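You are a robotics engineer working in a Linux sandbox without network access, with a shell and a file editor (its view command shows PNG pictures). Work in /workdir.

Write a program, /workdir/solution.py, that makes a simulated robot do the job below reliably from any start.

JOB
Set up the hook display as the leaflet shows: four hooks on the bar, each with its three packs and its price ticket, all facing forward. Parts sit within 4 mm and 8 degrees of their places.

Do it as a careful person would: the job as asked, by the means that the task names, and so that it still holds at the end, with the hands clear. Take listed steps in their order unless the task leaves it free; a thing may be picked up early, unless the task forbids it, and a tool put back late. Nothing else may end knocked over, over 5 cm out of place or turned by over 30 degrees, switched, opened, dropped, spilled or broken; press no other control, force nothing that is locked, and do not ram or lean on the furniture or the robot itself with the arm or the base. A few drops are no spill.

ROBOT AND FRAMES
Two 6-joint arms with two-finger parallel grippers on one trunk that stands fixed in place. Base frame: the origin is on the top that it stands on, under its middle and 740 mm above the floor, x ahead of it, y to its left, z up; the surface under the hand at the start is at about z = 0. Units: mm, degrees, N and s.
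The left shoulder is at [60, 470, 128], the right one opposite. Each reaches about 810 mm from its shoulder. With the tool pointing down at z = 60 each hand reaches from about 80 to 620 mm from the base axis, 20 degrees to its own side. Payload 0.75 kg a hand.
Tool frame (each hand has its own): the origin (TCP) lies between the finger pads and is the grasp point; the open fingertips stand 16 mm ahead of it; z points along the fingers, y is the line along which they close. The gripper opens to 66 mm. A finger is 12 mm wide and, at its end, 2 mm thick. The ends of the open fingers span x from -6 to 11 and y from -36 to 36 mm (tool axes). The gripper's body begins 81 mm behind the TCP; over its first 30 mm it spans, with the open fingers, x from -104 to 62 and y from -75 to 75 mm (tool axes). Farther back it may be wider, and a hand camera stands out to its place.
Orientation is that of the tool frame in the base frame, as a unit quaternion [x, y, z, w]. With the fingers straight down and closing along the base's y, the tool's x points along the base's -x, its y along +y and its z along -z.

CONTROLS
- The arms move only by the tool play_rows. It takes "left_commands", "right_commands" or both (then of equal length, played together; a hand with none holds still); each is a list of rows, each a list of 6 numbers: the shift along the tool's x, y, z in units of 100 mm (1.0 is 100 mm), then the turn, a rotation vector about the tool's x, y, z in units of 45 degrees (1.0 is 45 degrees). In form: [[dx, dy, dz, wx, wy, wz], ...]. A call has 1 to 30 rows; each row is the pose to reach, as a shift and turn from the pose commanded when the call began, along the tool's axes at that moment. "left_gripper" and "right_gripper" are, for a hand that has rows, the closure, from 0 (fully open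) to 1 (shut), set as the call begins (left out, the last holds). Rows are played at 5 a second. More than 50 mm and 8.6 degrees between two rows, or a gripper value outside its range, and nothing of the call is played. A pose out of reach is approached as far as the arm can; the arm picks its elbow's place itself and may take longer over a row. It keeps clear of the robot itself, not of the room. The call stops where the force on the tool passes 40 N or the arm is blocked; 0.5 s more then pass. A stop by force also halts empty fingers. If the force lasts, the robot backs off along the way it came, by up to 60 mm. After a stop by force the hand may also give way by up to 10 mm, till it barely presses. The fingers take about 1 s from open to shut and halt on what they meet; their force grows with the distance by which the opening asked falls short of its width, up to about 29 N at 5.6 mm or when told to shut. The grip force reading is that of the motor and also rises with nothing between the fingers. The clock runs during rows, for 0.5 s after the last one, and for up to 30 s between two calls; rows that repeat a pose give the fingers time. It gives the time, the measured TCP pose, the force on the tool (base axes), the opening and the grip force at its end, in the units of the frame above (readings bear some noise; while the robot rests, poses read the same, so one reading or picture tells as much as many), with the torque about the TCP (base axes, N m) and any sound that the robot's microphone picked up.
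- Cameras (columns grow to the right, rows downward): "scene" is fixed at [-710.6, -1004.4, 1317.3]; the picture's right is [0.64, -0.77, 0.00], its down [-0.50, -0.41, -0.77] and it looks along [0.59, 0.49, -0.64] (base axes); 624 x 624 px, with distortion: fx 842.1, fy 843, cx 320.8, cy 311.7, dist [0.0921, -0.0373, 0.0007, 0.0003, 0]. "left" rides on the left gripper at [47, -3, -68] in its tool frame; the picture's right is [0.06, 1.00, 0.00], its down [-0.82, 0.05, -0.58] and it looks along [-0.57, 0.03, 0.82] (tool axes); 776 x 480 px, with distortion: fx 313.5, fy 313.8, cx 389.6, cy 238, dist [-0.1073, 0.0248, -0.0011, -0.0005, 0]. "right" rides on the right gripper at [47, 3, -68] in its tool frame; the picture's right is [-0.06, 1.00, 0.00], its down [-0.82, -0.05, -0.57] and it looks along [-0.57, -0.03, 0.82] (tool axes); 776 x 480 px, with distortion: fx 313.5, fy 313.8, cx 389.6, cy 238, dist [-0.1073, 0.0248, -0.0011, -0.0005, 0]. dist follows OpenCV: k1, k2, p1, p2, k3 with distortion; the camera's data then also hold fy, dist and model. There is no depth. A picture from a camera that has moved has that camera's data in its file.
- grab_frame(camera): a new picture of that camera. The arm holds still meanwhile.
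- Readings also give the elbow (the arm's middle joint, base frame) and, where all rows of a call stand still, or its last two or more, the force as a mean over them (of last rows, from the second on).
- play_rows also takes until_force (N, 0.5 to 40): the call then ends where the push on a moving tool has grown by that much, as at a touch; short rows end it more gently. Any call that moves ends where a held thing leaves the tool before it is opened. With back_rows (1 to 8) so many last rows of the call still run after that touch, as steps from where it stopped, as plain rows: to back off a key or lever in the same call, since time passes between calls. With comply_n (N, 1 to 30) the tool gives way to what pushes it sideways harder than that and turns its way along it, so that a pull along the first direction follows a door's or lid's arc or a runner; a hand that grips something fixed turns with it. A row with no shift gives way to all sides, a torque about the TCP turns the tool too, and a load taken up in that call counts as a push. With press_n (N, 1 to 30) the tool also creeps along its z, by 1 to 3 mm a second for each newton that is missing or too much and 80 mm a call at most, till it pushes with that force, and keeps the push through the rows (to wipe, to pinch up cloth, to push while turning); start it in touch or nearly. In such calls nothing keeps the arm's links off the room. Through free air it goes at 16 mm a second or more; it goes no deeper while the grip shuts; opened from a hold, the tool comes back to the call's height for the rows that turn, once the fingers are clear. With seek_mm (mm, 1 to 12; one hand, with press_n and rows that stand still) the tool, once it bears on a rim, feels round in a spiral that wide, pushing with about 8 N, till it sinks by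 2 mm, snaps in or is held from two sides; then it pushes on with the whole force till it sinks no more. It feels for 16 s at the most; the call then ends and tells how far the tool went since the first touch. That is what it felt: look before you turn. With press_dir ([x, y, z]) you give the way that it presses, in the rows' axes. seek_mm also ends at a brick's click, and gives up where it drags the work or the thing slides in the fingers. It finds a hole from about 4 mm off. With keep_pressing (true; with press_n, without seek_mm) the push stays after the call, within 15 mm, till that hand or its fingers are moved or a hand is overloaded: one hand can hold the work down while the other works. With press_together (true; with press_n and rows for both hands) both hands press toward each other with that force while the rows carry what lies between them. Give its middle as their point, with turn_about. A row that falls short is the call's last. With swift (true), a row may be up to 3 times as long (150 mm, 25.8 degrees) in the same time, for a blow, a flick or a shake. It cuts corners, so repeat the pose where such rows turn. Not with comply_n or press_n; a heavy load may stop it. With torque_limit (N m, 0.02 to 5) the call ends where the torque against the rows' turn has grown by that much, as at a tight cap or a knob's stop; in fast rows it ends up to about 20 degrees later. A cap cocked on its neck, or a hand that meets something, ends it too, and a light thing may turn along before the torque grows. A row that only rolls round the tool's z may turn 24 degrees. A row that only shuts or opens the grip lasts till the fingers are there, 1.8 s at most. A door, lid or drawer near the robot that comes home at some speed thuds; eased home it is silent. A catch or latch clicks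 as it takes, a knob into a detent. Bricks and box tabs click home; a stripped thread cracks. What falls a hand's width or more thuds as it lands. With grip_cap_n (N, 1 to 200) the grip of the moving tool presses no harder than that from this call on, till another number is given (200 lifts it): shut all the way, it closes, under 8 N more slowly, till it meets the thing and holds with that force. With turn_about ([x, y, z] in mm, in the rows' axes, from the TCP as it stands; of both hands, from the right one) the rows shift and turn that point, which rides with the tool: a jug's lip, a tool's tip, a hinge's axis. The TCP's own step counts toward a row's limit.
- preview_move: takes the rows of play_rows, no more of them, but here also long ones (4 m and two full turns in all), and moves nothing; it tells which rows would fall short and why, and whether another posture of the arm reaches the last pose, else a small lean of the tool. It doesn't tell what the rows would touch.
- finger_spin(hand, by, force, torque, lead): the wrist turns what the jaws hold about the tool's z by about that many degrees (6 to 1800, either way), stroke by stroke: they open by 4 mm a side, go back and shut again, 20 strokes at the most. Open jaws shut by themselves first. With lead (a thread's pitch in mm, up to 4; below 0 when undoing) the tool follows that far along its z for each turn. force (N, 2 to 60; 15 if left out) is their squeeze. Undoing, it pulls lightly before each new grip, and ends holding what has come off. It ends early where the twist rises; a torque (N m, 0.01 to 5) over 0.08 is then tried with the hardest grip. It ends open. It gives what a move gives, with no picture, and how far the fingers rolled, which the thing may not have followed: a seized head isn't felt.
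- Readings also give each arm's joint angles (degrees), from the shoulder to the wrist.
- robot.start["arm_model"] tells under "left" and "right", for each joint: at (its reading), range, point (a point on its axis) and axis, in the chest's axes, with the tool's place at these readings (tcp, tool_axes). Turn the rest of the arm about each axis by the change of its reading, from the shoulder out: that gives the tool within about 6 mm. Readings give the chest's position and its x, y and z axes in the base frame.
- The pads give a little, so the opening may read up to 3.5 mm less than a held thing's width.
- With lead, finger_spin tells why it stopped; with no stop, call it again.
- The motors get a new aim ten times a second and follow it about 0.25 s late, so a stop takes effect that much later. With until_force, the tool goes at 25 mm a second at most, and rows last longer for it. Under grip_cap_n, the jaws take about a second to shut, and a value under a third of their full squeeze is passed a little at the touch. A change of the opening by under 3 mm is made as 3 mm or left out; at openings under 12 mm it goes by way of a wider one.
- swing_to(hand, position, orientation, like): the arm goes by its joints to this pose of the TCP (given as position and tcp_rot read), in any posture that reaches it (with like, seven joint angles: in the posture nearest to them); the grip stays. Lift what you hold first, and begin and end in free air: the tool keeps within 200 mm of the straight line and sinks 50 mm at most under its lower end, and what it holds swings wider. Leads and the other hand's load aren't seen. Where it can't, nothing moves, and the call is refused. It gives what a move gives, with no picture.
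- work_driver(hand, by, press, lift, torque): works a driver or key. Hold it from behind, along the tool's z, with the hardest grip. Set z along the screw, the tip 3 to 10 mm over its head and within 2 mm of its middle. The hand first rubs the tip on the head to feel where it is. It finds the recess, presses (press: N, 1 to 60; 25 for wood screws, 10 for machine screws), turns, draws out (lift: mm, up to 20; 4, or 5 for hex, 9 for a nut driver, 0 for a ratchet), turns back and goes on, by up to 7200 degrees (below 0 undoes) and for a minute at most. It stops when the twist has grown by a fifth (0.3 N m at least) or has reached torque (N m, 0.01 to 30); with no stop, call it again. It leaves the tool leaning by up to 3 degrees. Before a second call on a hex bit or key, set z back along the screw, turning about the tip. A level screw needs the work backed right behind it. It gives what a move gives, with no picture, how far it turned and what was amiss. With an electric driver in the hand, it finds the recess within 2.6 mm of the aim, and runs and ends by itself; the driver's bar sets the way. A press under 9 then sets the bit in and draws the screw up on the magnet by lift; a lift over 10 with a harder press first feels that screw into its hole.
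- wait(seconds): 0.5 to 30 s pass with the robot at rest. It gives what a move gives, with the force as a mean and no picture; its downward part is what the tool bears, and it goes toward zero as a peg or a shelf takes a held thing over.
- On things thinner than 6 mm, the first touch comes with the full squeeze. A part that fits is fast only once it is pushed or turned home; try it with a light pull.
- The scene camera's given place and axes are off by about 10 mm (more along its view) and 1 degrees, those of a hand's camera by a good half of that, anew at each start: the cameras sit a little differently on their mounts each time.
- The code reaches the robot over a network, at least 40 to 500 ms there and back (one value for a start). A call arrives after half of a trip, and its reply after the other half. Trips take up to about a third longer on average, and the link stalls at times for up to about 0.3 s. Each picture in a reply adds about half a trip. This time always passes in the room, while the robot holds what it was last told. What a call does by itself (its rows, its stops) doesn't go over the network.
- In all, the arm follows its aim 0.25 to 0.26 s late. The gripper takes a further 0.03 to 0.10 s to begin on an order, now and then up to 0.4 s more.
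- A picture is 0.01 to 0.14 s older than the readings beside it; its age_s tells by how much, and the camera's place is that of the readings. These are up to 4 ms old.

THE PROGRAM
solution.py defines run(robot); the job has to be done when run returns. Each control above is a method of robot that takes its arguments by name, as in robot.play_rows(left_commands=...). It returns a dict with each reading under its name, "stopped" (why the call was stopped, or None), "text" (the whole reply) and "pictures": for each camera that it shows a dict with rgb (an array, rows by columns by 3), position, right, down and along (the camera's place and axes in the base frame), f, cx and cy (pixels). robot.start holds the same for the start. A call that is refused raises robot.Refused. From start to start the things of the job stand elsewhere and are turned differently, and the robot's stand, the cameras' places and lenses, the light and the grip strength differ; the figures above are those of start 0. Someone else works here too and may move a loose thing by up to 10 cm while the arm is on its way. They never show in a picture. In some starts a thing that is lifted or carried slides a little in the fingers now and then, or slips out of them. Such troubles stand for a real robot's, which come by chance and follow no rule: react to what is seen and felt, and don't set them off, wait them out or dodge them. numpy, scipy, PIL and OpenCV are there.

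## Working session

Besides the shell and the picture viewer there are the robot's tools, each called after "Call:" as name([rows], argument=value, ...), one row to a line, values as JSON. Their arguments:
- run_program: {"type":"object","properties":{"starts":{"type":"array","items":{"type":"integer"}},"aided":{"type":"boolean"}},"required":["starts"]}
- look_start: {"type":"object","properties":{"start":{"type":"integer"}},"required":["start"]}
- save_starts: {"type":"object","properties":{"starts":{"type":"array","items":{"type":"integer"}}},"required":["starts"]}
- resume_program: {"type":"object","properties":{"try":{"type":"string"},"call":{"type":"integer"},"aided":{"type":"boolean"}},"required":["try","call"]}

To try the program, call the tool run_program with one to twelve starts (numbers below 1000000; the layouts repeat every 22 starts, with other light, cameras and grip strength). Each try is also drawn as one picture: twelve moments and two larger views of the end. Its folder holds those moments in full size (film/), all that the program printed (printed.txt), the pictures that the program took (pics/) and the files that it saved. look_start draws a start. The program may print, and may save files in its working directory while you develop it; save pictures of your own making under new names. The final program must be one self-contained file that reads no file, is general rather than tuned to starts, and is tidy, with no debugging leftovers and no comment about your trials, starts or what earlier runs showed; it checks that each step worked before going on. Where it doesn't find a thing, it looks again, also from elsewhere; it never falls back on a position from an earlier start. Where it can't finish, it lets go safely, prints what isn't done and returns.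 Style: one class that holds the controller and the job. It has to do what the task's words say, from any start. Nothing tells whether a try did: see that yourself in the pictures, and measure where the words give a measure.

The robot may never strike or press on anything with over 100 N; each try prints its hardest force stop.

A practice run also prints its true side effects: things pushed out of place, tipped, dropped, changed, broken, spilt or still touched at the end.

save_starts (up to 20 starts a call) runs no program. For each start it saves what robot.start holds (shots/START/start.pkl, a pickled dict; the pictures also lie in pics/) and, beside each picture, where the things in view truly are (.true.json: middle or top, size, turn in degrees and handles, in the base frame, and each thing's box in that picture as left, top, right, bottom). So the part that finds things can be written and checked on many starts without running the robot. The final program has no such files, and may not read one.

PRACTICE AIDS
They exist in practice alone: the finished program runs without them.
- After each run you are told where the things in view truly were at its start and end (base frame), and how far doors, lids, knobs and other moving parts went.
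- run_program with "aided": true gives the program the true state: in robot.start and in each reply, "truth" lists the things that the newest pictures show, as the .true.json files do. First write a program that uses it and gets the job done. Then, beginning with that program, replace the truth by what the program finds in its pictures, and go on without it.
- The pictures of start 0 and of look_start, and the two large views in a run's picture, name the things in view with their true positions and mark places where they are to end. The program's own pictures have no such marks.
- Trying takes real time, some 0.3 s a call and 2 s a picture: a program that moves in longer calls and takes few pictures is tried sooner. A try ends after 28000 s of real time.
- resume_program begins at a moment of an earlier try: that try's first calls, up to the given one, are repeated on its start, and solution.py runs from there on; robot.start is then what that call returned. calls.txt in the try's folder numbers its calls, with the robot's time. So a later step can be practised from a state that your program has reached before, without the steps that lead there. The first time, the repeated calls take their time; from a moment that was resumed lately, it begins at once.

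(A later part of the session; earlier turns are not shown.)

```bash
cd /workdir && cat src/b_things.py src/c_vision.py
```

```text
# --------------------------------------------------------------------------------------- things

COLOURS = ('green', 'blue', 'red', 'yellow')  # from left to right on the leaflet
NOTCHES = (135, 45, -45, -135)  # along the bar, from its middle
PACK_SIZES = {'green': (50, 104), 'blue': (46, 124), 'red': (44, 134), 'yellow': (48, 114)}
HUES = {'green': (83, 23, 0.33), 'blue': (213, 16, 0.3), 'red': (4, 16, 0.33), 'yellow': (44, 10, 0.55)}
PACK_PLACES = (17, 45, 73)  # of each pack's middle, in front of its hook's plate
HALF_TURN = pose(rotation=turn(Z * 180))
BAR_TOP = 205.0
FIRM = 2  # grips that cost less than this are good enough to fit a part
HEADROOM = 150.0  # no loose thing is as tall as this
HANG = 21.3  # from the middle of the prong down to the carton that hangs on it
PLATE, PRONG_Z, PRONG_TIP = 8.25, -17.0, np.array([-107.3, 0, -12.0])


def stand_shape():
    """Origin: on the table under the middle of the bar."""
    top = BAR_TOP
    solids = [prism([(-5, 173), (5, 173), (5, top - 3), (2.5, top), (-2.5, top), (-5, top - 3)], 1, -190.5, 190.5),
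              block((13, 18), (-190.5, 190.5), (2.5, 182.4))]
    for s in (1, -1):
        solids += [block((-9.7, 20), (s * 190.5, s * 205.5), (2.5, 208.1)),
                   block((-135.5, 35.4), (s * 183, s * 213.6), (0, 2.5))]
        solids += [prism([(y + s * 16.9, top), (y + s * 24, top), (y + s * 21.5, top + 4.9),
                          (y + s * 19.4, top + 4.9)], 0, -5, 5) for y in NOTCHES]
    return Shape(solids, 1.0)


def rail_shape():
    solids = [block((-5, 5), (-120.5, 120.5), (43, 71.8))]
    for s in (1, -1):
        solids += [block((-7.7, 7.7), (s * 120.5, s * 129.6), (2.5, 78)),
                   block((-30.3, 30.3), (s * 112.8, s * 137.1), (0, 2.5))]
    return Shape(solids, 1.5)


def leaflet_shape():
    """Origin: the middle of its lower edge. Only its front is used to find it."""
    shape = Shape([prism([(0, 2), (190, 0), (152, 264)], 1, -215, 215)], 1.5)
    shape.real &= shape.points @ (264, 0, -152) < 1
    return shape


def hook_shape():
    """Origin: the middle of the seat that rests on the bar."""
    wide = (-15, 15)
    return Shape([block((-PLATE, -5.5), wide, (-30, 0)),
                  prism([(5.5, 0), (PLATE, 0), (PLATE, -16.2), (7.3, -16.2), (5.5, -13.7)], 1, *wide),
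                  block((-PLATE, -2), wide, (0, 16)), block((2, PLATE), wide, (0, 16)),
                  block((-2, 2), (11, 15), (0, 16)), block((-2, 2), (-15, -11), (0, 16)),
                  block((-2, 2), (-11, 11), (0, 2)),
                  rod((-PLATE, 0, PRONG_Z), (-96.8, 0, PRONG_Z), 2.6),
                  rod((-96.3, 0, PRONG_Z), PRONG_TIP, 2.6)], 0.7)


def pack_shape(width, height):
    """Origin: the middle of the carton's top, where the tab with the hole stands."""
    solids = [block((-13, 13), (-width / 2, width / 2), (32.3 - height, 0)), block((-1, 1), (-8, 8), (0, 6))]
    for s in (1, -1):
        solids += [block((-1, 1), (s * 8, s * (width / 2 - 2)), (0, 32.3)),
                   prism([(0, 25), (s * 8, 17), (s * 8, 32.3), (0, 32.3)], 0, -1, 1)]
    return Shape(solids, 0.8)


def ticket_shape():
    """Origin: the middle of the card's lower edge, where the stem begins."""
    return Shape([block((-1.5, 1.5), (-31, 31), (0, 33)), block((-1.5, 1.5), (-10, 10), (-13, 0))], 0.7)


def finger_shape(side):
    """One finger in tool axes, with its pad at y = 0."""
    rings = np.array([[(-2.5, 0, 16), (7.5, 0, 16), (7.5, 1.5, 16), (-2.5, 1.5, 16)],
                      [(-14.8, 3.4, -18.5), (14.1, 3.8, -18.5), (14.4, 16.9, -18.5), (-14.8, 16.9, -18.5)],
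                      [(-28, 6, -54), (28, 5, -54), (28, 26, -54), (-28, 26, -54)],
                      [(-24, 6, -81), (24, 5, -81), (24, 28, -81), (-24, 28, -81)]]) * [1, side, 1]
    shape = Shape([Solid(a, b) for a, b in zip(rings, rings[1:])], 0.5)
    shape.real &= shape.points[:, 2] > -17
    return shape


def fingers(width):
    return [(FINGERS[side], pose(Y * side * width / 2)) for side in (1, -1)]


STAND, HOOK = stand_shape(), hook_shape()
FIXTURES = {  # each with the place, from the stand, near which it is looked for, and how widely
    'rail': (rail_shape(), (50, 385, 0), 6), 'rack': (Shape([block((-50, 50), (-85, 85), (0, 15.7))], 1), (5, -365, 0), 6),
    'leaflet': (leaflet_shape(), (85, -410, 0), 18)}
RACK_SOCKETS = [(x, y, 17) for x in (-28, 28) for y in (-48, 48)]
TABLE = np.array([(-500, -650), (300, 650)])  # its corners, from the stand
DISPLAY = Shape([block((-112, 10), (-162, 162), (60, 225))], 4)  # the space that hooks and packs will fill
WALL = Shape([block((300, 340), (-900, 900), (0, 700))], 50)
MAST = Shape([rod((-10, 0, 0), (-10, 0, 95), 58), rod((0, 0, 80), (-170, 0, 640), 42)], 6)
SOCKET = Shape([rod((0, 0, 0), (0, 0, 14), 112), rod((0, 0, 0), (0, 0, 170), 74),
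                block((-190, 0), (-70, 70), (0, 60))], 6)
FINGERS = {side: finger_shape(side) for side in (1, -1)}
YOKE = Shape([block((-26, 26), (-77, 77), (-108, -80))], 4)
HAND = Shape(YOKE.solids + [block((-38, 38), (-30, 30), (-115, -81)), block((36, 66), (-15, 15), (-96, -63)),
                            block((-107, -36), (-26, 26), (-146, -96)), rod((0, 0, -108), (0, 0, -235), 46)], 4)
FOREARM = Shape([rod((0, 0, -20), (0, 0, 300), 44)], 8)
UPPER_ARM = Shape([rod((0, 0, 140), (0, 0, 320), 42)], 8)


class Grip:
    """A way to hold a part: the tool's pose in the part's frame, and the width between the pads."""

    def __init__(self, centre, depth, approach, closing, width, cost):
        axes = np.array([np.cross(closing, approach), closing, approach]).T
        self.tool = pose(centre + approach * depth - axes @ (2.5, 0, 16), axes)
        self.width, self.cost = width, cost
        self.opening = min(width + 22, 66)
        self.least = max(width - 4.5, 0.3 * width)  # below this reading the fingers are empty


def fan(centre, depth, closing, width, cost, angles, straight=-Z):
    """Grips that close along one axis and come from several directions, the camera either side."""
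    return [Grip(np.array(centre, float), depth, turn(closing * -a) @ straight, closing * side, width,
                 cost + 0.2 * (side < 0) + min(abs(a - 10), 90) / 60)
            for a in angles for side in (1, -1)]


class Kind:
    """A kind of part: its looks, the ways it rests (upright first) and the ways to hold it."""

    def __init__(self, name, colour, shape, rests, grips, squeeze):
        self.name, self.colour, self.shape, self.squeeze = name, colour, shape, squeeze
        self.rests = np.array([grounded(shape, turn(Y * pitch) @ turn(X * roll)) for roll, pitch in rests])
        self.skin, self.normals = shape.skin(500)
        self.printed = np.zeros(len(self.skin), bool)
        real = np.flatnonzero(shape.real)
        self.sample = real[np.argsort(shape.rank[real])[:300 if colour is None else 130]]
        room = Room([Body(shape, pose(Z * 1000))])
        self.grips = [grip for grip in grips if room.clear(
            [(part, pose(Z * 1000) @ grip.tool @ at) for part, at in fingers(grip.opening) + [(HAND, np.eye(4))]], 4)]

    def __str__(self):
        return ' '.join(filter(None, (self.colour, self.name)))


def hook_kind():
    around = range(-180, 180, 15)
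    grips = (fan((0, 0, 12), 6.5, Y, 30, 0, range(-20, 56, 5)) + fan((0, 0, 5), 3, Y, 30, 0.5, around)
             + fan((0, 0, 6), 5, X, 2 * PLATE, 1, around))
    for a in range(0, 360, 30):
        grips += fan((-38, 0, PRONG_Z), 6, turn(X * a) @ Y, 5.2, 2.5, (-30, 0, 30), turn(X * a) @ -Z)
    return Kind('hook', None, HOOK, [(0, -6.7), (90, 0), (-90, 0), (0, 0), (180, -13), (0, 48)], grips, 200)


def pack_kind(colour):
    width, height = PACK_SIZES[colour]
    around = range(-120, 121, 15)
    grips = (fan((0, 0, -6), 8, Y, width, 0.3, range(-40, 41, 5)) + fan((0, 0, -16), 6, Y, width, 0, around)
             + fan((0, 0, -14), 8, X, 26, 1, around))
    for side in (1, -1):
        grips += fan((0, side * (width / 2 - 9), 26), 7, X, 2, 3, range(-60, 61, 15))
        grips += fan((0, side * (width / 2 - 10), -16), 6, X, 26, 1.2, [side * a for a in range(45, 121, 15)])
    kind = Kind('pack', colour, pack_shape(width, height), [(0, 0), (0, 90), (90, 0)], grips, 12)
    kind.printed = (abs(kind.normals[:, 0]) > 0.9) & (kind.skin[:, 2] < 0)
    return kind


def ticket_kind(colour):
    grips = [grip for y in (0, -17, 17) for grip in fan((0, y, 22), 8, X, 3, abs(y) / 40, range(-60, 61, 10))]
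    kind = Kind('ticket', colour, ticket_shape(), [(0, 90)], grips, 200)
    kind.printed = (abs(kind.normals[:, 0]) > 0.9) & (kind.skin[:, 2] > 0)
    return kind


HOOKS = hook_kind()
PACKS = {colour: pack_kind(colour) for colour in COLOURS}
TICKETS = {colour: ticket_kind(colour) for colour in COLOURS}
COUNTS = {HOOKS: 4, **{kind: 3 for kind in PACKS.values()}, **{kind: 1 for kind in TICKETS.values()}}


class Part(Body):
    """A hook, pack or ticket."""

    def __init__(self, kind, at):
        super().__init__(kind.shape, at)
        self.kind = kind
        self.slot = None  # its place on the display, once it is there
        self.front = 0.0  # evidence that the printed front is where its pose says
        self.nearest = np.inf  # distance of the picture that its pose comes from
        self.seen = -1  # number of the last picture that showed it
        self.doubt_left = 1.0  # falls as pictures bear it out
        self.looks, self.failures = 0, 0

    def surroundings(self):
        """Some points just off its surface."""
        return apply(self.pose, (self.kind.skin + 2 * self.kind.normals)[::len(self.kind.skin) // 12])

    @property
    def placed(self):
        return self.slot is not None and self.slot.kind is self.kind

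    @property
    def trusted(self):
        return self.doubt_left < 0.25 or self.looks > 4

    @property
    def unsure(self):
        return not self.trusted or self.kind.colour is not None and self.front < 0.6 and self.looks < 4


class Slot:
    """A place on the display. Those of packs and tickets belong to that of a hook."""

    def __init__(self, kind, place, name, hook=None):
        self.kind, self.name, self.hook = kind, name, hook
        self.place = np.array(place, float)  # for a hook on the table, else on the hook
        self.part = None
        self.failures = 0

    @property
    def filled(self):
        return self.part is not None and self.part.placed

    @property
    def nominal(self):
        return pose(self.place + (self.hook.place if self.hook else 0))

    def way(self):
        """The poses that a part passes on its way in."""
        if self.hook is None:
            return [pose(self.place + step) for step in ((-24, 0, 25), (-0.5, 0, 22), (0, 0, 0))]
        hook = self.hook.part.pose if self.hook.part else self.hook.nominal
        if self.kind.name == 'ticket':
            return [hook @ pose(self.place + Z * rise) for rise in (28, 15, 0)]
        tip, bend, end = apply(hook, [PRONG_TIP, (-94, 0, PRONG_Z), (self.place[0], 0, PRONG_Z)])
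        return [pose(point - Z * below) for point, below in
                ((tip - 20 * X, 13), (tip, 13), (bend, 14), (end, 15), (end, HANG - 0.5))]

    def error(self):
        """Distance and angle of its part from where it belongs."""
        off = difference(self.part.pose, self.nominal, self.kind.shape.middle)
        return np.linalg.norm(off[:3]), np.linalg.norm(off[3:])


def display_slots(origin):
    """All places in the leaflet's steps: hooks, three rounds of packs, tickets."""
    hooks = [Slot(HOOKS, origin + (0, y, BAR_TOP), f'hook {k + 1}') for k, y in enumerate(NOTCHES)]
    steps = [[Slot(PACKS[colour], (-PLATE - ahead, 0, PRONG_Z - HANG), f'{colour} pack {k + 1}', hook)
              for colour, hook in zip(COLOURS, hooks)] for k, ahead in enumerate(PACK_PLACES)]
    tickets = [Slot(TICKETS[colour], (0, 0, 16), f'{colour} ticket', hook) for colour, hook in zip(COLOURS, hooks)]
    return [hooks] + steps + [tickets]


# ------------------------------------------------------------------------------------- pictures

class View:
    """A picture without distortion, turned upright, and the pose of the camera that took it."""

    maps = {}
    numbers = itertools.count()

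    def __init__(self, picture):
        height, width = picture['rgb'].shape[:2]
        self.size = np.array([int(width * 1.16), int(height * 1.1)])
        self.f = picture['f']
        self.centre = (self.size - 1) / 2
        key = (picture['f'], picture['cx'], picture['cy'])
        if key not in View.maps:
            lens = np.array([[self.f, 0, picture['cx']], [0, picture.get('fy', self.f), picture['cy']], [0, 0, 1]])
            plain = np.array([[-self.f, 0, self.centre[0]], [0, -self.f, self.centre[1]], [0, 0, 1]])
            u, v = cv2.initUndistortRectifyMap(lens, np.array(picture.get('dist', np.zeros(5)), float),
                                               None, plain, tuple(self.size), cv2.CV_32FC1)
            View.maps[key] = u, v, (u > 2) & (u < width - 3) & (v > 2) & (v < height - 3)
        u, v, self.valid = View.maps[key]
        self.rgb = cv2.remap(np.ascontiguousarray(picture['rgb']), u, v, cv2.INTER_CUBIC,
                             borderMode=cv2.BORDER_REPLICATE)
        self.smooth = cv2.GaussianBlur(self.rgb.astype(np.float32), (0, 0), 0.8)
        self.pose = camera_pose(picture)
        self.pivot = np.zeros(3)
        self.anchor, self.spread = self.pose, None
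        self.riders = []  # (shape, pose in the camera's frame) of what moves with the camera
        self.number, self.located = next(View.numbers), False
        self._ridges = {}
        hue, saturation, value = cv2.split(cv2.cvtColor(self.smooth / 255, cv2.COLOR_RGB2HSV))
        vivid = self.valid & (saturation * value > 0.075)
        self.paint = {colour: vivid & (abs(wrap(hue - middle)) < span) & (saturation > least)
                      for colour, (middle, span, least) in HUES.items()}

    loosen = Body.loosen

    def gradients(self, image):
        """Twice the direction of the edge at each pixel, as cosine and sine, and its strength."""
        gx, gy = (cv2.Sobel(image, -1, *d, scale=0.125) for d in ((1, 0), (0, 1)))
        total = np.ones((1, 3), np.float32)
        c, s = cv2.transform(gx * gx - gy * gy, total), cv2.transform(2 * gx * gy, total)
        energy = cv2.magnitude(c, s) + 1e-6
        floor = (2.0 + 0.022 * cv2.transform(image, total / 3)) ** 2
        return c / energy, s / energy, energy / (energy + floor)

    def ridges(self, shrink):
        """For eight directions, a shrunk map of how near an edge of that direction is."""
        if shrink not in self._ridges:
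            base = 2 if shrink > 2 else 1
            image = self.smooth if base == 1 else cv2.resize(self.smooth, None, fx=0.5, fy=0.5,
                                                             interpolation=cv2.INTER_AREA)
            c, s, strength = self.gradients(image)
            width = shrink // base
            maps = []
            for a in np.arange(8) * np.pi / 4:
< truncated lines 306-360 >
...< (shape.radius + 1) ** 2)
            if near.any():
                back = inverse(at)
                hidden[near] = shape.hides(apply(back, self.eye), apply(back, points[near]), margin)
        return hidden

    def edges(self, body, others=(), gap=3.0):
        """Indices of a body's edge samples in sight, about a gap of pixels apart, and which of
        them lie on its outline."""
        shape = body.shape
        eye = apply(inverse(body.pose), self.eye)
        index = np.flatnonzero(shape.real)
        to_eye = eye - shape.points[index]
        facing = np.einsum('nkj,nj->nk', shape.sides[index], to_eye) > 0
        outline = facing[:, 0] != facing[:, 1]
        keep = np.where(shape.rounded[index], outline, facing.any(1))
        index, outline = index[keep], outline[keep]
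        points = apply(body.pose, shape.points[index])
        pixels, depth = self.project(points)
        ahead = self.project(points + shape.along[index] @ body.pose[:3, :3].T * shape.spacing)[0]
        keep = ((depth > 15) & (self.read(self.valid, pixels) > 0)
                & (shape.rank[index] * gap < np.linalg.norm(ahead - pixels, axis=1)))
        index, outline, points = index[keep], outline[keep], points[keep]
        keep = ~self.hidden(points, [body] + [b for b in others if b is not body], body)
        return index[keep], outline[keep]

    def trace(self, body, index):
        """Points, pixels and outward picture normals of edge samples."""
        shape, rotation = body.shape, body.pose[:3, :3]
        points = apply(body.pose, shape.points[index])
        across = np.cross(points - self.eye, shape.along[index] @ rotation.T)
        across *= np.where((across * (shape.sides[index].sum(1) @ rotation.T)).sum(1) < 0, -1, 1)[:, None]
        return points, self.project(points)[0], unit(across @ self.pose[:3, :2])

    def rim(self, body, others=(), gap=3.0):
        """The same for the samples in sight on a body's outline."""
        index, outline = self.edges(body, others, gap)
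        return self.trace(body, index[outline])

    def search(self, pixels, normals, reach):
        """Offset along each normal to the likeliest edge within reach, and that edge's strength."""
        half = int(np.ceil(reach)) + 2
        steps = np.arange(-half, half + 1)
        line = pixels[:, None] + normals[:, None] * steps[:, None]
        along = np.c_[normals[:, 1], -normals[:, 0]][:, None] * 1.3
        strips = [cv2.remap(self.smooth, (line + k * along).astype(np.float32), None, cv2.INTER_LINEAR,
                            borderMode=cv2.BORDER_REPLICATE) for k in (-1, 0, 1)]
        mean = sum(strips) / 3
        across = np.linalg.norm(mean[:, 2:] - mean[:, :-2], axis=2) / 2
        askew = np.linalg.norm(strips[2] - strips[0], axis=2)[:, 1:-1] / 2.6
        slope = np.maximum(across - askew, 0) / (2.0 + 0.022 * mean[:, 1:-1].mean(2))
        peak = (across[:, 1:-1] >= across[:, :-2]) & (across[:, 1:-1] > across[:, 2:])
        strength = slope[:, 1:-1] ** 2 / (1 + slope[:, 1:-1] ** 2) * peak
        best = (strength * (1 + 0.1 * np.log1p(slope[:, 1:-1]))
                * np.exp(-(steps[2:-2] / reach) ** 2)).argmax(1)
        rows = np.arange(len(pixels))
        before, top, after = (across[rows, best + k] for k in range(3))
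        fine = np.clip((before - after) / np.minimum(2 * (before - 2 * top + after), -1e-6), -0.5, 0.5)
        return steps[2:-2][best] + fine, strength[rows, best]

    def support(self, body, others=(), within=1.5):
        """The share of a body's outline that lies on edges, and how many samples are in sight."""
        _, pixels, normals = self.rim(body, others)
        if not len(pixels):
            return 0.0, 0
        offset, strength = self.search(pixels, normals, 2.0)
        return float(np.mean((abs(offset) < within) * np.minimum(strength / 0.5, 1))), len(pixels)

    def sees(self, body, points, normals, others):
        """Which points on a body's surface face the camera, which are in sight, and their pixels."""
        eye = apply(inverse(body.pose), self.eye)
        facing = (unit(eye - points) * normals).sum(1) > 0.15
        facing[facing] = ~body.shape.hides(eye, points[facing], -0.15)
        points = apply(body.pose, points)
        pixels, depth = self.project(points)
        seen = facing & (depth > 15) & (self.read(self.valid, pixels) > 0)
        seen[seen] = ~self.hidden(points[seen], [b for b in others if b is not body])
        return facing, seen, pixels

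    def rate(self, kind, poses, shrink, paint):
        """How well the edges, and a blurred mask of its colour, show a part at each of many poses."""
        shape, index = kind.shape, kind.sample
        local = (inverse(self.pose) @ poses)[:, :3].astype(np.float32)
        eyes = -np.einsum('nji,nj->ni', local[:, :, :3], local[:, :, 3])

        def facing(points, normals):
            return eyes @ normals.T.astype(np.float32) > (points * normals).sum(1)

        def placed(vectors, weight, n, m):
            return (local @ np.c_[vectors, np.full(len(vectors), weight)].T.astype(np.float32))[n, :, m]

        one, other = (facing(shape.points[index], shape.sides[index, k]) for k in (0, 1))
        n, m = np.nonzero(np.where(shape.rounded[index], one != other, one | other))
        points, along = placed(shape.points[index], 1, n, m), placed(shape.along[index], 0, n, m)
        flat = points[:, :2] / np.maximum(points[:, 2:], 1)
        normals = (along[:, :2] - flat * along[:, 2:])[:, ::-1] * np.float32([1, -1])
        found = self.ridge_score(flat * self.f + self.centre, normals, shrink)
        score = np.bincount(n, found * np.minimum(np.hypot(*normals.T), 1), len(poses)) / len(n) * len(poses)
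        if paint is not None:
            plain = np.flatnonzero(~kind.printed)[::4]
            n, m = np.nonzero(facing(kind.skin[plain], kind.normals[plain]))
            points = placed(kind.skin[plain], 1, n, m)
            found = self.read(paint, points[:, :2] / np.maximum(points[:, 2:], 1) * self.f + self.centre)
            score += 0.5 * np.bincount(n, found, len(poses)) / (np.bincount(n, None, len(poses)) + 2)
        return score

    def guesses(self, kind, pixels, rests, paint, dice, count=4000):
        """The few poses, best first, in which a part that rests in one of these ways on the table
        and covers some of these pixels matches the picture best."""
        def spun(poses, degrees):
            out = poses.copy()
            out[:, :3, :3] = Rotation.from_rotvec(degrees, degrees=True).as_matrix() @ poses[:, :3, :3]
            out[:, :3, 3] += (poses[:, :3, :3] - out[:, :3, :3]) @ kind.shape.middle
            return out

        poses = spun(rests[dice.integers(len(rests), size=count)], np.outer(dice.uniform(0, 360, count), Z))
        marks = kind.skin[~kind.printed] if kind.colour else kind.shape.points[kind.shape.real]
        marks = np.einsum('nij,nj->ni', poses[:, :3, :3], dice.choice(marks, count)) + poses[:, :3, 3]
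        poses[:, :3, 3] += self.on_level(dice.choice(pixels, count), marks[:, 2:]) - marks
        scale = np.median((poses[:, :3, 3] - self.eye) @ self.pose[:3, 2]) / self.f
        tumbling = len(rests) > 10
        ends = np.c_[[kind.shape.low, kind.shape.high], [1, 1]]
        for shrink, blur in ((8, 7), (8, 4), (4, 3), (4, 2), (2, 0)):
            order = np.argsort(-self.rate(kind, poses, shrink, paint))[:300]
            spots = (poses[order] @ ends.T).reshape(len(order), -1)
            leaders = []
            for k in range(len(order)):
                if (np.linalg.norm(spots[leaders] - spots[k], axis=1) > (blur or 5) * 1.5 * scale).all():
                    leaders.append(k)
                    if len(leaders) == 24:
                        break
            poses = poses[order[leaders]]
            if blur:
                step = 0.6 * blur * scale
                jitter = dice.normal(size=(len(poses) * 40, 6)) * [1, 1, 0.3, 0.2, 0.2, 1.5]
                if tumbling:
                    jitter = dice.normal(size=jitter.shape) * [1, 1, 1, 3, 3, 1.5]
                tried = spun(np.repeat(poses, 40, 0), jitter[:, 3:] * step)
                tried[:, :3, 3] += jitter[:, :3] * step
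                poses = np.vstack([poses, tried])
        return poses

    def silhouette(self, placed, grow=0):
        """Mask of the pixels that the given (shape, pose) pairs cover."""
        mask = np.zeros(self.size[::-1], np.uint8)
        for shape, at in placed:
            local = inverse(self.pose) @ at
            for solid in shape.solids:
                corners = apply(local, solid.corners)
                front = corners[:, 2] > 8
                if not front.any():
                    continue
                if not front.all():
                    a, b = corners[front][:, None], corners[~front][None]
                    cut = a + (b - a) * ((a[..., 2:] - 8) / (a[..., 2:] - b[..., 2:]))
                    corners = np.vstack([corners[front], cut.reshape(-1, 3)])
                pixels = corners[:, :2] / corners[:, 2:] * self.f + self.centre
                cv2.fillConvexPoly(mask, cv2.convexHull((pixels * 8).astype(np.int32)), 1, shift=3)
        if grow:
            kernel = cv2.getStructuringElement(cv2.MORPH_ELLIPSE, (2 * abs(grow) + 1,) * 2)
            mask = cv2.dilate(mask, kernel) if grow > 0 else cv2.erode(mask, kernel)
        return mask > 0


def fit(views, bodies, others=(), reaches=(8, 5, 3, 2, 2), gap=3.0):
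    """Moves the loosened views and bodies till the bodies' edges lie on those in the pictures."""
    loose = [item for item in (*views, *bodies) if item.spread is not None]
    slot = {id(item): slice(6 * k, 6 * k + 6) for k, item in enumerate(loose)}
    everything = list(bodies) + [b for b in others if b not in bodies]
    normal_matrix = np.zeros((6 * len(loose),) * 2)
    for reach in reaches:
        matches = []
        for view, body in itertools.product(views, bodies):
            if view.spread is None and body.spread is None:
                continue
            index, outline = view.edges(body, everything, gap)
            if len(index) > 3:
                _, pixels, normals = view.trace(body, index)
                offset, strength = view.search(pixels, normals, reach)
                matches.append((view, body, body.shape.points[index], normals,
                                (pixels * normals).sum(1) + offset, strength * np.where(outline, 1, 0.7)))
        for scale in (0.6 * reach, 0.4 * reach, 0.3 * reach):
            normal_matrix = np.zeros((6 * len(loose),) * 2)
            pull = np.zeros(6 * len(loose))
            for item in loose:
                k = slot[id(item)]
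                normal_matrix[k, k] = np.diag(item.spread ** -2.0)
                pull[k] = difference(item.anchor, item.pose, item.pivot) / item.spread ** 2
            for view, body, local, normals, found, strength in matches:
                points = apply(body.pose, local)
                pixels, depth = view.project(points)
                miss = found - (pixels * normals).sum(1)
                weight = strength / (1 + (miss / scale) ** 2) ** 2 / (0.6 * reach) ** 2
                lean = -((pixels - view.centre) * normals).sum(1) / view.f
                slope = np.c_[normals, lean] @ view.pose[:3, :3].T * (view.f / np.maximum(depth, 10))[:, None]
                rows = [(slot[id(item)], sign * np.c_[slope, np.radians(
                            np.cross(points - apply(item.pose, item.pivot), slope))])
                        for item, sign in ((view, -1), (body, 1)) if item.spread is not None]
                for k, a in rows:
                    pull[k] += a.T @ (weight * miss)
                    for j, b in rows:
                        normal_matrix[k, j] += a.T @ (weight[:, None] * b)
            step = np.linalg.solve(normal_matrix, pull)
            for item in loose:
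                item.pose = nudged(item.pose, step[slot[id(item)]], apply(item.pose, item.pivot))
    doubt = np.linalg.inv(normal_matrix)
    for item in loose:
        item.doubt = doubt[slot[id(item)], slot[id(item)]]


def hunt(view, item, bodies, others=(), tries=3):
    """Searches the spread of a loosened item (the view or one body) for the pose that the picture
    supports best, and leaves the item there. Returns that support."""
    everything = list(bodies) + [b for b in others if b not in bodies]
    dice = np.random.default_rng(0)
    traces = [view.trace(b, view.edges(b, everything, 4.0)[0]) for b in bodies]
    points, pixels, normals = (np.vstack([t[k] for t in traces]) for k in range(3))
    if len(points) < 10:
        return 0.0
    keep = dice.permutation(len(points))[:260]
    points, pixels, normals = points[keep], pixels[keep], normals[keep]
    start, pivot = item.pose, apply(item.pose, item.pivot)
    sign = -0.1 if item is view else 0.1
    motion = np.array([(view.project(apply(nudged(np.eye(4), sign * e, pivot), points))[0] - pixels) * 10
                       for e in np.eye(6)])
    effect = np.einsum('kni,ni->kn', motion, normals)
    effect = effect @ effect.T / len(points)
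    offset = difference(start, item.anchor, item.pivot)
    steps = np.vstack([np.zeros(6), dice.normal(size=(2500, 6)) * item.spread - offset])
    for shrink, blur in ((8, 7), (8, 4), (4, 3), (4, 2), (2, 1.2), (2, 0)):
        moved = pixels.astype(np.float32) + (steps @ motion.reshape(6, -1)).astype(np.float32).reshape(
            len(steps), -1, 2)
        score = view.ridge_score(moved, normals, shrink).mean(1)
        score -= 0.003 * (((steps + offset) / item.spread) ** 2).sum(1)
        leaders = []
        for k in np.argsort(-score)[:400]:
            gaps = steps[k] - np.array(leaders).reshape(-1, 6)
            if (np.einsum('ni,ij,nj->n', gaps, effect, gaps) > (blur or 3) ** 2).all():
                leaders.append(steps[k])
                if len(leaders) == 20:
                    break
        steps = np.array(leaders)
        if blur:
            scatter = np.linalg.inv(np.diag(3 / item.spread ** 2) + 4 * effect / blur ** 2)
            jitter = dice.multivariate_normal(np.zeros(6), scatter, (len(steps), 70))
            steps = np.vstack([steps, (steps[:, None] + jitter).reshape(-1, 6)])
    held = [(x, x.spread) for x in (view, *bodies) if x is not item]
    for x, _ in held:
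        x.spread = None
    results = []
    for step in steps[:tries]:
        item.pose = nudged(start, step, pivot)
        fit([view], bodies, others, (5, 3, 2, 2))
        found = np.array([view.support(b, everything) for b in bodies])
        total = found[:, 0] @ found[:, 1]
        stray = ((difference(item.pose, item.anchor, item.pivot) / item.spread) ** 2).sum()
        share = total / max(found[:, 1].sum(), 1)
        results.append((total / (found[:, 1].sum() + 20) - 0.003 * stray, share, item.pose, item.doubt))
    for x, spread in held:
        x.spread = spread
    _, share, item.pose, item.doubt = max(results, key=lambda r: r[0])
    return share
```

```bash
cd /workdir && sed -n 52,120p src/c_vision.py
```

```text
            base = 2 if shrink > 2 else 1
            image = self.smooth if base == 1 else cv2.resize(self.smooth, None, fx=0.5, fy=0.5,
                                                             interpolation=cv2.INTER_AREA)
            c, s, strength = self.gradients(image)
            width = shrink // base
            maps = []
            for a in np.arange(8) * np.pi / 4:
                agree = np.maximum(c * math.cos(a) + s * math.sin(a) - 0.6, 0) * 2.5
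                spread = cv2.dilate(strength * agree, np.ones((width | 1,) * 2, np.uint8))
                small = cv2.resize(spread, tuple(self.size // shrink), interpolation=cv2.INTER_AREA)
                small = cv2.GaussianBlur(small, (0, 0), 0.7)
                small -= 0.7 * cv2.blur(small, (11, 11))
                maps.append(cv2.copyMakeBorder(small, 1, 1, 1, 1, cv2.BORDER_CONSTANT))
            self._ridges[shrink] = np.array(maps)
        return self._ridges[shrink]

    def ridge_score(self, pixels, normals, shrink):
        """How well pixels with these normals lie on edges."""
        maps = self.ridges(shrink)
        high, wide = maps.shape[1:]
        direction = np.rint(np.arctan2(normals[..., 1], normals[..., 0]) * (8 / np.pi)).astype(np.int32) % 8
        u = np.clip((pixels[..., 0] + 0.5) / shrink + 1, 0, wide - 1).astype(np.int32)
        v = np.clip((pixels[..., 1] + 0.5) / shrink + 1, 0, high - 1).astype(np.int32)
        return maps.ravel()[(direction * high + v) * wide + u]

    @property
    def eye(self):
        return self.pose[:3, 3]

    def project(self, points):
        """Pixels and depths of points."""
        local = (points - self.eye) @ self.pose[:3, :3]
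        depth = local[..., 2]
        return local[..., :2] / np.maximum(depth, 1)[..., None] * self.f + self.centre, depth

    def rays(self, pixels):
        flat = (np.asarray(pixels, float) - self.centre) / self.f
        return np.concatenate([flat, np.ones(flat.shape[:-1] + (1,))], -1) @ self.pose[:3, :3].T

    def on_level(self, pixels, z):
        rays = self.rays(pixels)
        return self.eye + rays * ((z - self.eye[2]) / np.minimum(rays[..., 2:], -1e-3))

    def read(self, image, pixels, outside=0):
        """The values of an image at the nearest pixels."""
        at = np.rint(np.clip(pixels, -1, self.size)).astype(int)
        inside = ((at >= 0) & (at < self.size)).all(-1)
        at = np.clip(at, 0, self.size - 1)
        return np.where(inside, image[at[..., 1], at[..., 0]], outside)

    def hidden(self, points, bodies, own=None):
        """Which points lie behind the bodies or behind what rides with the camera."""
        hidden = np.zeros(len(points), bool)
        rays = points - self.eye
        length = np.linalg.norm(rays, axis=1)
        rays = rays / length[:, None]
        placed = [(b.shape, b.pose, -0.15 if b is own else 0.4) for b in bodies]
        placed += [(shape, self.pose @ at, 0.8) for shape, at in self.riders]
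        for shape, at, margin in placed:
            to = apply(at, shape.middle) - self.eye
            ahead = np.clip(rays @ to, 0, length)
            near = ~hidden & (to @ to - 2 * ahead * (rays @ to) + ahead ** 2 < (shape.radius + 1) ** 2)
            if near.any():
                back = inverse(at)
                hidden[near] = shape.hides(apply(back, self.eye), apply(back, points[near]), margin)
        return hidden

    def edges(self, body, others=(), gap=3.0):
        """Indices of a body's edge samples in sight, about a gap of pixels apart, and which of
```

```bash
cd /workdir && cat src/d_bench.py src/e_plan.py
```

```text
# ---------------------------------------------------------------------------------------- bench

class Bench:
    """What the pictures have shown of the table and all that stands on it."""

    def __init__(self, origin, arms, dice):
        self.origin, self.arms, self.dice = origin, arms, dice
        self.stand = Body(STAND, pose(origin))
        self.fixtures, self.leeway = {}, {}
        for name, (shape, offset, leeway) in FIXTURES.items():
            self.fixtures[name] = Body(shape, pose(origin + offset))
            self.leeway[name] = np.array([leeway, leeway, 0.5, 0.1, 0.1, leeway / 5])
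        self.fixed = [self.stand, *self.fixtures.values(), Body(WALL, pose(origin)), Body(MAST, np.eye(4))]
        self.fixed += [Body(SOCKET, pose(arm.shoulder * [1, 1, 0])) for arm in arms]
        self.display = Body(DISPLAY, pose(origin))
        self.steps = display_slots(origin)
        self.slots = [slot for step in self.steps for slot in step]
        self.parts = []
        self.corners = TABLE + origin[:2]
        cells = np.mgrid[tuple(slice(low + 20, high, 25) for low, high in self.corners.T)].reshape(2, -1).T
        cells = np.c_[cells, np.full(len(cells), 20)]
        for body in self.fixed:
            cells = cells[body.shape.distance(apply(inverse(body.pose), cells)) > 3]
        self.cells, self.unseen = cells, np.ones(len(cells))

    @staticmethod
    def find_stand(view, wrist):
        """The stand's origin, or None. Its lean in the picture is put down to a turn of the wrist."""
        found = []
        for x, y in itertools.product(range(350, 501, 50), range(-160, 161, 40)):
            stand = Body(STAND, pose((x, y, 0))).loosen([18, 18, 14, 3, 3, 3])
            share = hunt(view, stand, [stand], tries=1)
            found.append((share * min(view.support(stand)[1] / 350, 1), stand.pose))
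            if found[-1][0] > 0.8:
                break
        share, at = max(found, key=lambda entry: entry[0])
        return (wrist + (at[:3, 3] - wrist) @ at[:3, :3]) * [1, 1, 0] if share > 0.55 else None

    def missing(self):
        """The kinds of which too few parts are known for sure."""
        return [kind for kind, count in COUNTS.items() if sum(p.kind is kind and p.trusted for p in self.parts) < count]

    def loose(self):
        return [part for part in self.parts if not part.placed]

    def things(self, *without):
        """All bodies but the arms, what they hold, and those named."""
        without += tuple(arm.load for arm in self.arms)
        return [body for body in self.fixed + self.parts if body not in without]

    def on_table(self, points):
        return ((points[..., :2] > self.corners[0] + 5) & (points[..., :2] < self.corners[1] - 5)).all(-1)

    def forget(self, part):
        self.parts.remove(part)
        if part.slot:
            part.slot.part = None
        distance = np.linalg.norm((self.cells - part.middle)[:, :2], axis=1)
        self.unseen = np.maximum(self.unseen, np.exp(-(distance / (150 if part.trusted else 50)) ** 2))

    def study(self, view, arm):
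        """Learns from a picture where the camera and the things are."""
        bodies = self.things()
        for other in self.arms:
            bodies += other.bodies()[3:5] if other is arm else other.bodies()
        self.locate(view, arm, bodies)
        if view.located:
            self.locate_fixtures(view, bodies)
        for part in sorted(self.parts, key=lambda p: np.linalg.norm(p.middle - view.eye)):
            if part in bodies and not self.review(view, part, bodies):
                self.forget(part)
                bodies.remove(part)
        if self.missing():
            puzzling = self.discover(view, bodies)
            self.unseen *= 1 - self.coverage(view, self.cells, bodies) * np.where(
                view.read(puzzling, view.project(self.cells)[0]), 0.5, 0.97)
        missing = self.missing()
        self.parts = [part for part in self.parts if part.trusted or part.kind in missing]
        if not missing:
            self.unseen[:] = 0.02

    def find_in_hand(self, view, arm):
        """Measures how the load sits between the fingers. Returns how well the picture bears that out."""
        own = copy.copy(view)
        own.pose = arm.mount
        believed = inverse(arm.grip.tool)
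        part = Part(arm.load.kind, believed)
        part.pivot, part.front = arm.grip.tool[:3, 3], arm.load.front
        best = 0.0
        for spread in ([2, 0.7, 2, 1.5, 3, 1.5], [4, 1, 6, 3, 10, 3], [6, 1.5, 10, 5, 25, 5]):
            part.pose = believed
            hunt(own, part.loosen(spread), [part])
            share, match = self.judge(own, part, [])
            if share > 0.1 and match > best + 0.08:
                best, found = match, part.pose
            if best > 0.7:
                break
        if best > 0.45:
            part.pose = found
            self.read_print(own, part, [])
            arm.grip.tool, arm.load.front = inverse(part.pose), part.front
        return best

    def locate(self, view, arm, bodies):
        """Finds the camera's true pose from the stand, if enough of that is in sight."""
        marks = [self.stand] + [self.fixtures[name] for name in ('rail', 'rack') if self.leeway[name][:2].max() < 2]
        if sum(view.support(mark, bodies)[1] for mark in marks) < 70:
            return
        slopes = arm.error_slopes(arm.read)
        spread = np.hypot(1.5 * np.sqrt(np.diag(slopes @ arm.errors.doubt @ slopes.T)), [1.5] * 3 + [0.3] * 3)
        view.pivot = inverse(arm.mount)[:3, 3]
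        view.loosen(spread)
        support = hunt(view, view, marks, bodies, tries=2)
        stray = np.linalg.norm(difference(view.pose, view.anchor, view.pivot) / spread)
        view.located = support > 0.55 and stray < 5
        if view.located:
            arm.calibrate(view.pose @ inverse(arm.mount), view.doubt)
        else:
            view.pose = view.anchor
        view.spread = None

    def locate_fixtures(self, view, bodies):
        """Narrows down where the rail, the ticket rack and the leaflet stand."""
        for name, body in self.fixtures.items():
            leeway, before = self.leeway[name], body.pose
            if leeway[:2].max() > 1.5 and view.support(body, bodies)[1] > 90:
                if hunt(view, body.loosen(leeway), [body], bodies) > 0.7:
                    blur = np.sqrt(np.diag(view.doubt))[:3].max() * np.array([1, 1, 0, 0, 0, 0.2])
                    self.leeway[name] = np.minimum(leeway, 3 * np.sqrt(np.diag(body.doubt)) + blur + 0.3)
                else:
                    body.pose = before
                body.spread = None

    @staticmethod
    def coverage(view, points, bodies):
        """How well a view shows each point: 1 near and in plain sight, 0 hidden."""
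        pixels, depth = view.project(points)
        seen = (depth > 40) & (abs(pixels - view.centre) < view.centre * [0.85, 0.88]).all(1)
        worth = np.clip((700 - np.linalg.norm(points - view.eye, axis=1)) / 250, 0, 1) * seen
        seen = worth > 0
        worth[seen] *= ~view.hidden(points[seen], bodies)
        return worth

    @staticmethod
    def judge(view, part, bodies):
        """The share of a part that is in sight, and how well (0 to 1) the picture bears it out."""
        kind = part.kind
        facing, seen, pixels = view.sees(part, kind.skin, kind.normals, bodies)
        if seen.sum() < 8:
            return 0.0, 0.0
        support, count = view.support(part, bodies)
        if kind.colour:
            paint = view.read(view.paint[kind.colour], pixels)
            painted = max(paint[which].sum() / (which.sum() + 0.5) for which in (seen, seen & ~kind.printed))
            support = min(support + 0.1, painted + (0.05 if kind.name == 'pack' else 0.3), (support + painted) / 2 + 0.05)
        return seen.sum() / facing.sum() * min(count / 25, 1), support

    def review(self, view, part, bodies):
        """Follows a known part in a new picture. False if it is not there any more."""
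        distance = np.linalg.norm(part.middle - view.eye)
        if distance > 650 or view.project(part.middle)[1] < 0:
            return True
        share, _ = self.judge(view, part, bodies)
        if share < 0.3:
            return True
        before = part.pose
        resting = part.slot is None and self.rest_of(part) is not None
        part.loosen([3, 3, 1.5, 1.5, 1.5, 3] if resting else [2.5] * 3 + [3] * 3)
        fit([view], [part], bodies, (min(3 + 900 / distance, 9), 4, 2, 2))
        share, match = self.judge(view, part, bodies)
        if match < 0.7 and share > 0.45 and distance < 500:
            near, part.pose = part.pose, before
            hunt(view, part.loosen([6, 6, 2, 2, 3, 7] if resting else [4] * 3 + [5] * 3), [part], bodies)
            if self.judge(view, part, bodies)[1] < match + 0.05:
                part.pose = near
            share, match = self.judge(view, part, bodies)
        part.spread = None
        range_ = distance / max(share, 0.1)
        if match > 0.55 and range_ < 1.3 * part.nearest + 60:
            part.nearest = range_
        else:
            part.pose = before
        if match > 0.55:
            self.read_print(view, part, bodies)
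            part.seen = view.number
            part.doubt_left *= 1 - 0.85 * np.clip((match - 0.5) * 4, 0, 1) * np.clip((750 - range_) / 350, 0, 1)
        if part.trusted:
            return match > 0.4 or share < 0.75 or distance > 450
        return match > 0.6 or share < 0.6 or range_ > 1.2 * part.nearest

    @staticmethod
    def rest_of(part):
        """The index of the way in which a part rests on the table, or None."""
        for k, rest in enumerate(part.kind.rests):
            for twin in (part.pose, part.pose @ HALF_TURN)[:2 if part.kind.colour else 1]:
                if angle(rest[2, :3], twin[2, :3]) < 10 and abs(rest[2, 3] - twin[2, 3]) < 8:
                    return k
        return None

    @staticmethod
    def read_print(view, part, bodies):
        """Tells a part's coloured front from its pale back, and turns its pose round if need be."""
        kind = part.kind
        if kind.colour is None:
            return
        face = kind.skin[kind.printed]
        inner = kind.printed & ((kind.skin > face.min(0) + 5) & (kind.skin < face.max(0) - 5))[:, 1:].all(1)
        _, seen, pixels = view.sees(part, kind.skin[inner], kind.normals[inner], bodies)
        if seen.sum() > 15:
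            painted = view.read(view.paint[kind.colour], pixels[seen]).mean() / (0.3 if kind.name == 'pack' else 0.12)
            area = cv2.contourArea(cv2.convexHull(pixels[seen].astype(np.float32)))
            part.front -= kind.normals[inner][seen][0, 0] * np.clip(painted - 1, -1, 1) * min(area / 600, 2)
        if part.front < 0:
            part.pose, part.front = part.pose @ HALF_TURN, -part.front

    def discover(self, view, bodies):
        """Looks for the missing parts. Returns a mask of what stays unexplained."""
        grid = np.stack(np.meshgrid(*map(np.arange, view.size)), -1)[::4, ::4]
        riders = view.silhouette([(shape, view.pose @ at) for shape, at in view.riders], 5)
        puzzling = np.zeros(view.valid.shape, bool)

        def over_table(level):
            points = view.on_level(grid, level)
            near = self.on_table(points) & (np.linalg.norm(points - view.eye, axis=-1) < 680)
            return cv2.resize(near.astype(np.uint8), tuple(view.size)) > 0

        def covered(which, grow):
            return view.silhouette([(b.shape, b.pose) for b in which], grow)

        self.try_seats(view, bodies)
        for colour in COLOURS:
            kinds = [kind for kind in self.missing() if kind.colour == colour]
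            if kinds:
                twins = [b for b in bodies if isinstance(b, Part) and b.kind.colour == colour]
                mask = (view.paint[colour] & over_table(40) & ~riders & ~covered(twins, 5)
                        & ~covered([self.fixtures['leaflet']], 3))
                puzzling |= self.explain(view, mask, kinds, bodies)
        if HOOKS in self.missing():
            paint = cv2.dilate(np.any(list(view.paint.values()), 0).astype(np.uint8), np.ones((9, 9))) > 0
            mask = ((view.gradients(view.smooth)[2] > 0.45) & view.valid & over_table(0) & ~riders & ~paint
                    & ~covered(bodies, 6))
            puzzling |= self.explain(view, mask, [HOOKS], bodies)
        return cv2.dilate(puzzling.astype(np.uint8), np.ones((15, 15))) > 0

    def admit(self, view, part, bodies):
        share, _ = self.judge(view, part, bodies)
        part.nearest, part.seen = np.linalg.norm(part.middle - view.eye) / share, view.number
        self.read_print(view, part, bodies)
        self.parts.append(part)
        bodies.append(part)

    def try_seats(self, view, bodies):
        """Looks for missing parts in the sockets of the rack and in the empty slots."""
        tickets = list(TICKETS.values())
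        seats = [(self.fixtures['rack'].pose @ pose(place), tickets, None) for place in RACK_SOCKETS]
        seats += [(slot.way()[-1], tickets if slot.kind in tickets else [slot.kind], slot) for slot in self.slots
                  if slot.part is None and (slot.hook is None or slot.hook.filled)]
        for at, kinds, slot in seats:
            for kind in (kind for kind in kinds if kind in self.missing()):
                part = Part(kind, at)
                if np.linalg.norm(part.middle - view.eye) > 520 or self.judge(view, part, bodies)[0] < 0.6 or \
                        any(np.linalg.norm(part.middle - other.middle) < 15 for other in self.parts):
                    break
                fit([view], [part.loosen([2.5, 2.5, 1, 1, 2, 1.5])], bodies, (6, 4, 2, 2))
                part.spread = None
                if self.judge(view, part, bodies)[1] > 0.68:
                    part.slot = slot
                    if slot:
                        slot.part = part
                    self.admit(view, part, bodies)

    def explain(self, view, mask, kinds, bodies):
        """Adds the parts that account for the blobs of a mask. Returns the blobs that are left."""
        count, labels = cv2.connectedComponents(cv2.dilate(mask.astype(np.uint8), np.ones((7, 7))))
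        sizes = np.bincount(labels[mask], minlength=count)
        left = np.zeros_like(mask)
        for label in np.argsort(-sizes)[:6]:
            for _ in range(3):
                blob = mask & (labels == label)
                pixels = np.argwhere(blob)[:, ::-1]
                if len(pixels) < 50:
                    break
                scale = (view.on_level(pixels.mean(0), 30) - view.eye) @ view.pose[:3, 2] / view.f
                if len(pixels) * scale ** 2 < 170 if kinds[0].colour else np.ptp(pixels, axis=0).max() * scale < 25:
                    break
                part = self.identify(view, mask, pixels, kinds, bodies)
                if part is None:
                    left |= blob
                    break
                self.admit(view, part, bodies)
                mask = mask & ~view.silhouette([(part.shape, part.pose)], 5)
        return left

    def identify(self, view, mask, pixels, kinds, bodies):
        """The part that best accounts for some pixels of a mask, or None. It is first taken to be
        upright, then to rest in another way, and at last to lean on something."""
        paint = cv2.GaussianBlur(mask.astype(np.float32), (0, 0), 2)
        near = np.linalg.norm(view.on_level(pixels.mean(0), 30) - view.eye) < 430
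        tumbled = Rotation.random(400, rng=self.dice).as_matrix()
        room, found = Room(self.things()), []
        for stage, count in enumerate((3000, 6000, 12000)[:2 + near]):
            for kind in kinds:
                rests = kind.rests[(kind.rests[:, 2, 2] > 0.9) == (stage == 0)]
                if stage == 2:
                    rests = np.array([grounded(kind.shape, rotation) for rotation in tumbled])
                if not len(rests):
                    continue
                for at in view.guesses(kind, pixels, rests, paint if kind.colour else None, self.dice, count)[:3 + stage]:
                    part = Part(kind, at).loosen([6, 6, 2, 2, 3, 10] if stage < 2 else [10] * 6)
                    fit([view], [part], bodies, (5, 3, 2, 2))
                    part.spread = None
                    share, match = self.judge(view, part, bodies)
                    outline = view.silhouette([(part.shape, part.pose)], 3)
                    accounted = (mask & outline).sum() / min(len(pixels), outline.sum() * (0.4 if kind.colour else 0.3) + 1)
                    gaps = [distance for distance, body in room.gaps([(part.shape, part.pose)], 6) if body]
                    if (share > (0.55, 0.75, 0.8)[stage] and match > (0.64, 0.68, 0.72)[stage] and accounted > 0.5
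                            and self.on_table(part.middle) and min(gaps, default=0) > -7 and (gaps or stage < 2)
                            and all(np.linalg.norm(part.pose[:3, 3] - other.pose[:3, 3]) > 20 for other in self.parts)):
                        found.append((match + 0.3 * (mask & outline).sum() / len(pixels) - 0.04 * stage, match, part))
            if found and max(match for _, match, _ in found) > 0.8:
                break
        return max(found, key=lambda entry: entry[0])[2] if found else None


# ------------------------------------------------------------------------------------- planning

class Station:
    """A place where a part is taken up or put down, with the part's poses on the way there."""

    def __init__(self, shape, way, bodies, slot=None):
        self.way, self.slot = way, slot
        self.room, self.filled = Room(bodies), Room(bodies + [Body(shape, way[-1])])
        self.strain, self.access = functools.cache(self.strain), functools.cache(self.access)

    def strain(self, arm, grip):
        """A quick measure of how near the arm would come to its limits."""
        slack = min(arm.slack(arm.joints(at @ grip.tool)) for at in (self.way[0], self.way[-1]))
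        return max(1 - slack / 14, 0) if slack > -6 else np.inf

    def access(self, arm, grip):
        """What the lack of room costs, and the tool's pose from which the open hand comes in."""
        tool = self.way[-1] @ grip.tool
        held = self.sweep(arm, [at @ grip.tool for at in self.way[::-1]], grip.width, self.room)
        if held >= 0:
            for back in (-tool[:3, 2], unit(Z - tool[:3, 2]), Z):
                outside = shifted(tool, back * 48)
                empty = self.sweep(arm, [tool, outside], grip.opening, self.filled)
                if empty >= 0:
                    return 2 * (1 - min(held, empty)) ** 2, outside
        return np.inf, None

    @staticmethod
    def sweep(arm, tools, width, room):
        """The room that the arm has along some poses: 1 is ample, below 0 too little."""
        least, before = 11.0, None
        for tool in stepped(tools, 17):
            joints = arm.reach(tool)
            if joints is None or before is not None and abs(joints - before).max() > 20:
                return -1
            least, before = room.clearance(arm.links(joints, width), least), joints
            if least < 2:
                return -1
        return (least - 2) / 9


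Move = collections.namedtuple('Move', 'cost arm part grip stations')


def feasible(moves):
    """Yields the moves that can be made, with their full cost, roughly from the cheapest on."""
    bounds = [move.cost + sum(s.strain(move.arm, move.grip) for s in move.stations) for move in moves]
    for k in np.argsort(bounds):
        move, cost = moves[k], bounds[k]
        for station in move.stations:
            if cost < np.inf:
                cost += station.access(move.arm, move.grip)[0]
        if cost < np.inf:
            yield move._replace(cost=cost)


def cheapest(moves, among=8):
    return min(itertools.islice(feasible(moves), among), key=lambda move: move.cost, default=None)


def travel_length(a, b):
    """About how far the hand goes between two sets of joint angles."""
    return np.linalg.norm((a - b) * [9, 9, 7, 4, 5, 4], axis=-1)


def detours(arm, start, goal, dice):
    """Joint angles by way of which a route may lead."""
    nodes = []
    for end in (start, goal):
        tool = arm.frames(end)[5]
        inward = unit((arm.shoulder - tool[:3, 3]) * [1, 1, 0])
        steps = [Z * up + back for up in (50, 110, 170) for back in (0, 70 * inward)]
        steps += [-70 * X, -70 * X + 90 * Z, -80 * tool[:3, 2]]
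        nodes += [arm.joints(shifted(tool, step)) for step in steps]
        nodes += [end - [0, back, 0, 0, 0, 0] for back in (12, 30)]
    for share in dice.uniform(size=30):
        nodes.append(np.clip(start + (goal - start) * share + dice.normal(size=6) * [18, 12, 16, 20, 18, 25]
                             - [0, 18, 0, 0, 0, 0], *arm.limits.T))
    return [joints for joints in nodes if arm.slack(joints) >= 0]


def route(arm, goal, room, dice):
    """Joint angles that lead to a goal clear of everything, and above the loose things if that can
    be; None if there are none."""
    def height(placed):
        return min(lowest(placed[:3] + placed[5:]), HEADROOM)

    def passable(i, j):
        count = int(lengths[i, j] / (1.5 * margin)) + 1
        for share in sorted(np.arange(1, count + 1) / count, key=lambda s: s * 7.3 % 1):
            joints = nodes[i] + (nodes[j] - nodes[i]) * share
            placed = arm.laden(joints)
            needed = min(margin, *(at_ends - 1.5 + 0.1 * travel_length(joints, nodes[:2])))
            if height(placed) < min(heights[i], heights[j]) - 12 or not room.clear(placed, needed):
                return False
        return True

    for margin in (20, 12, 12, 6, 6):
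        nodes = np.array([arm.angles, goal] + detours(arm, arm.angles, goal, dice))
        placings = [arm.laden(joints) for joints in nodes]
        at_ends = np.array([room.clearance(placed, 30) for placed in placings[:2]])
        keep = [k for k, placed in enumerate(placings) if k < 2 or room.clear(placed, margin)]
        nodes, heights = nodes[keep], np.array([height(placings[k]) for k in keep])
        places = np.array([placings[k][2][1][:2, 3] for k in keep])
        low = np.minimum((HEADROOM - heights) / 40, 2)
        lengths = travel_length(nodes[:, None], nodes[None])
        costs = lengths + 90 + 1.5 * (low[:, None] + low) * np.linalg.norm(places[:, None] - places, axis=2)
        checked = set()
        for _ in range(60):
            previous = dijkstra(costs, indices=1, return_predecessors=True)[1]
            if previous[0] < 0:
                break
            path = [0]
            while path[-1] != 1:
                path.append(previous[path[-1]])
            for i, j in zip(path, path[1:]):
                if (i, j) not in checked and not passable(i, j):
                    costs[i, j] = costs[j, i] = np.inf
                    break
                checked.add((i, j))
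            else:
                return nodes[path[1:]]
    return None
```

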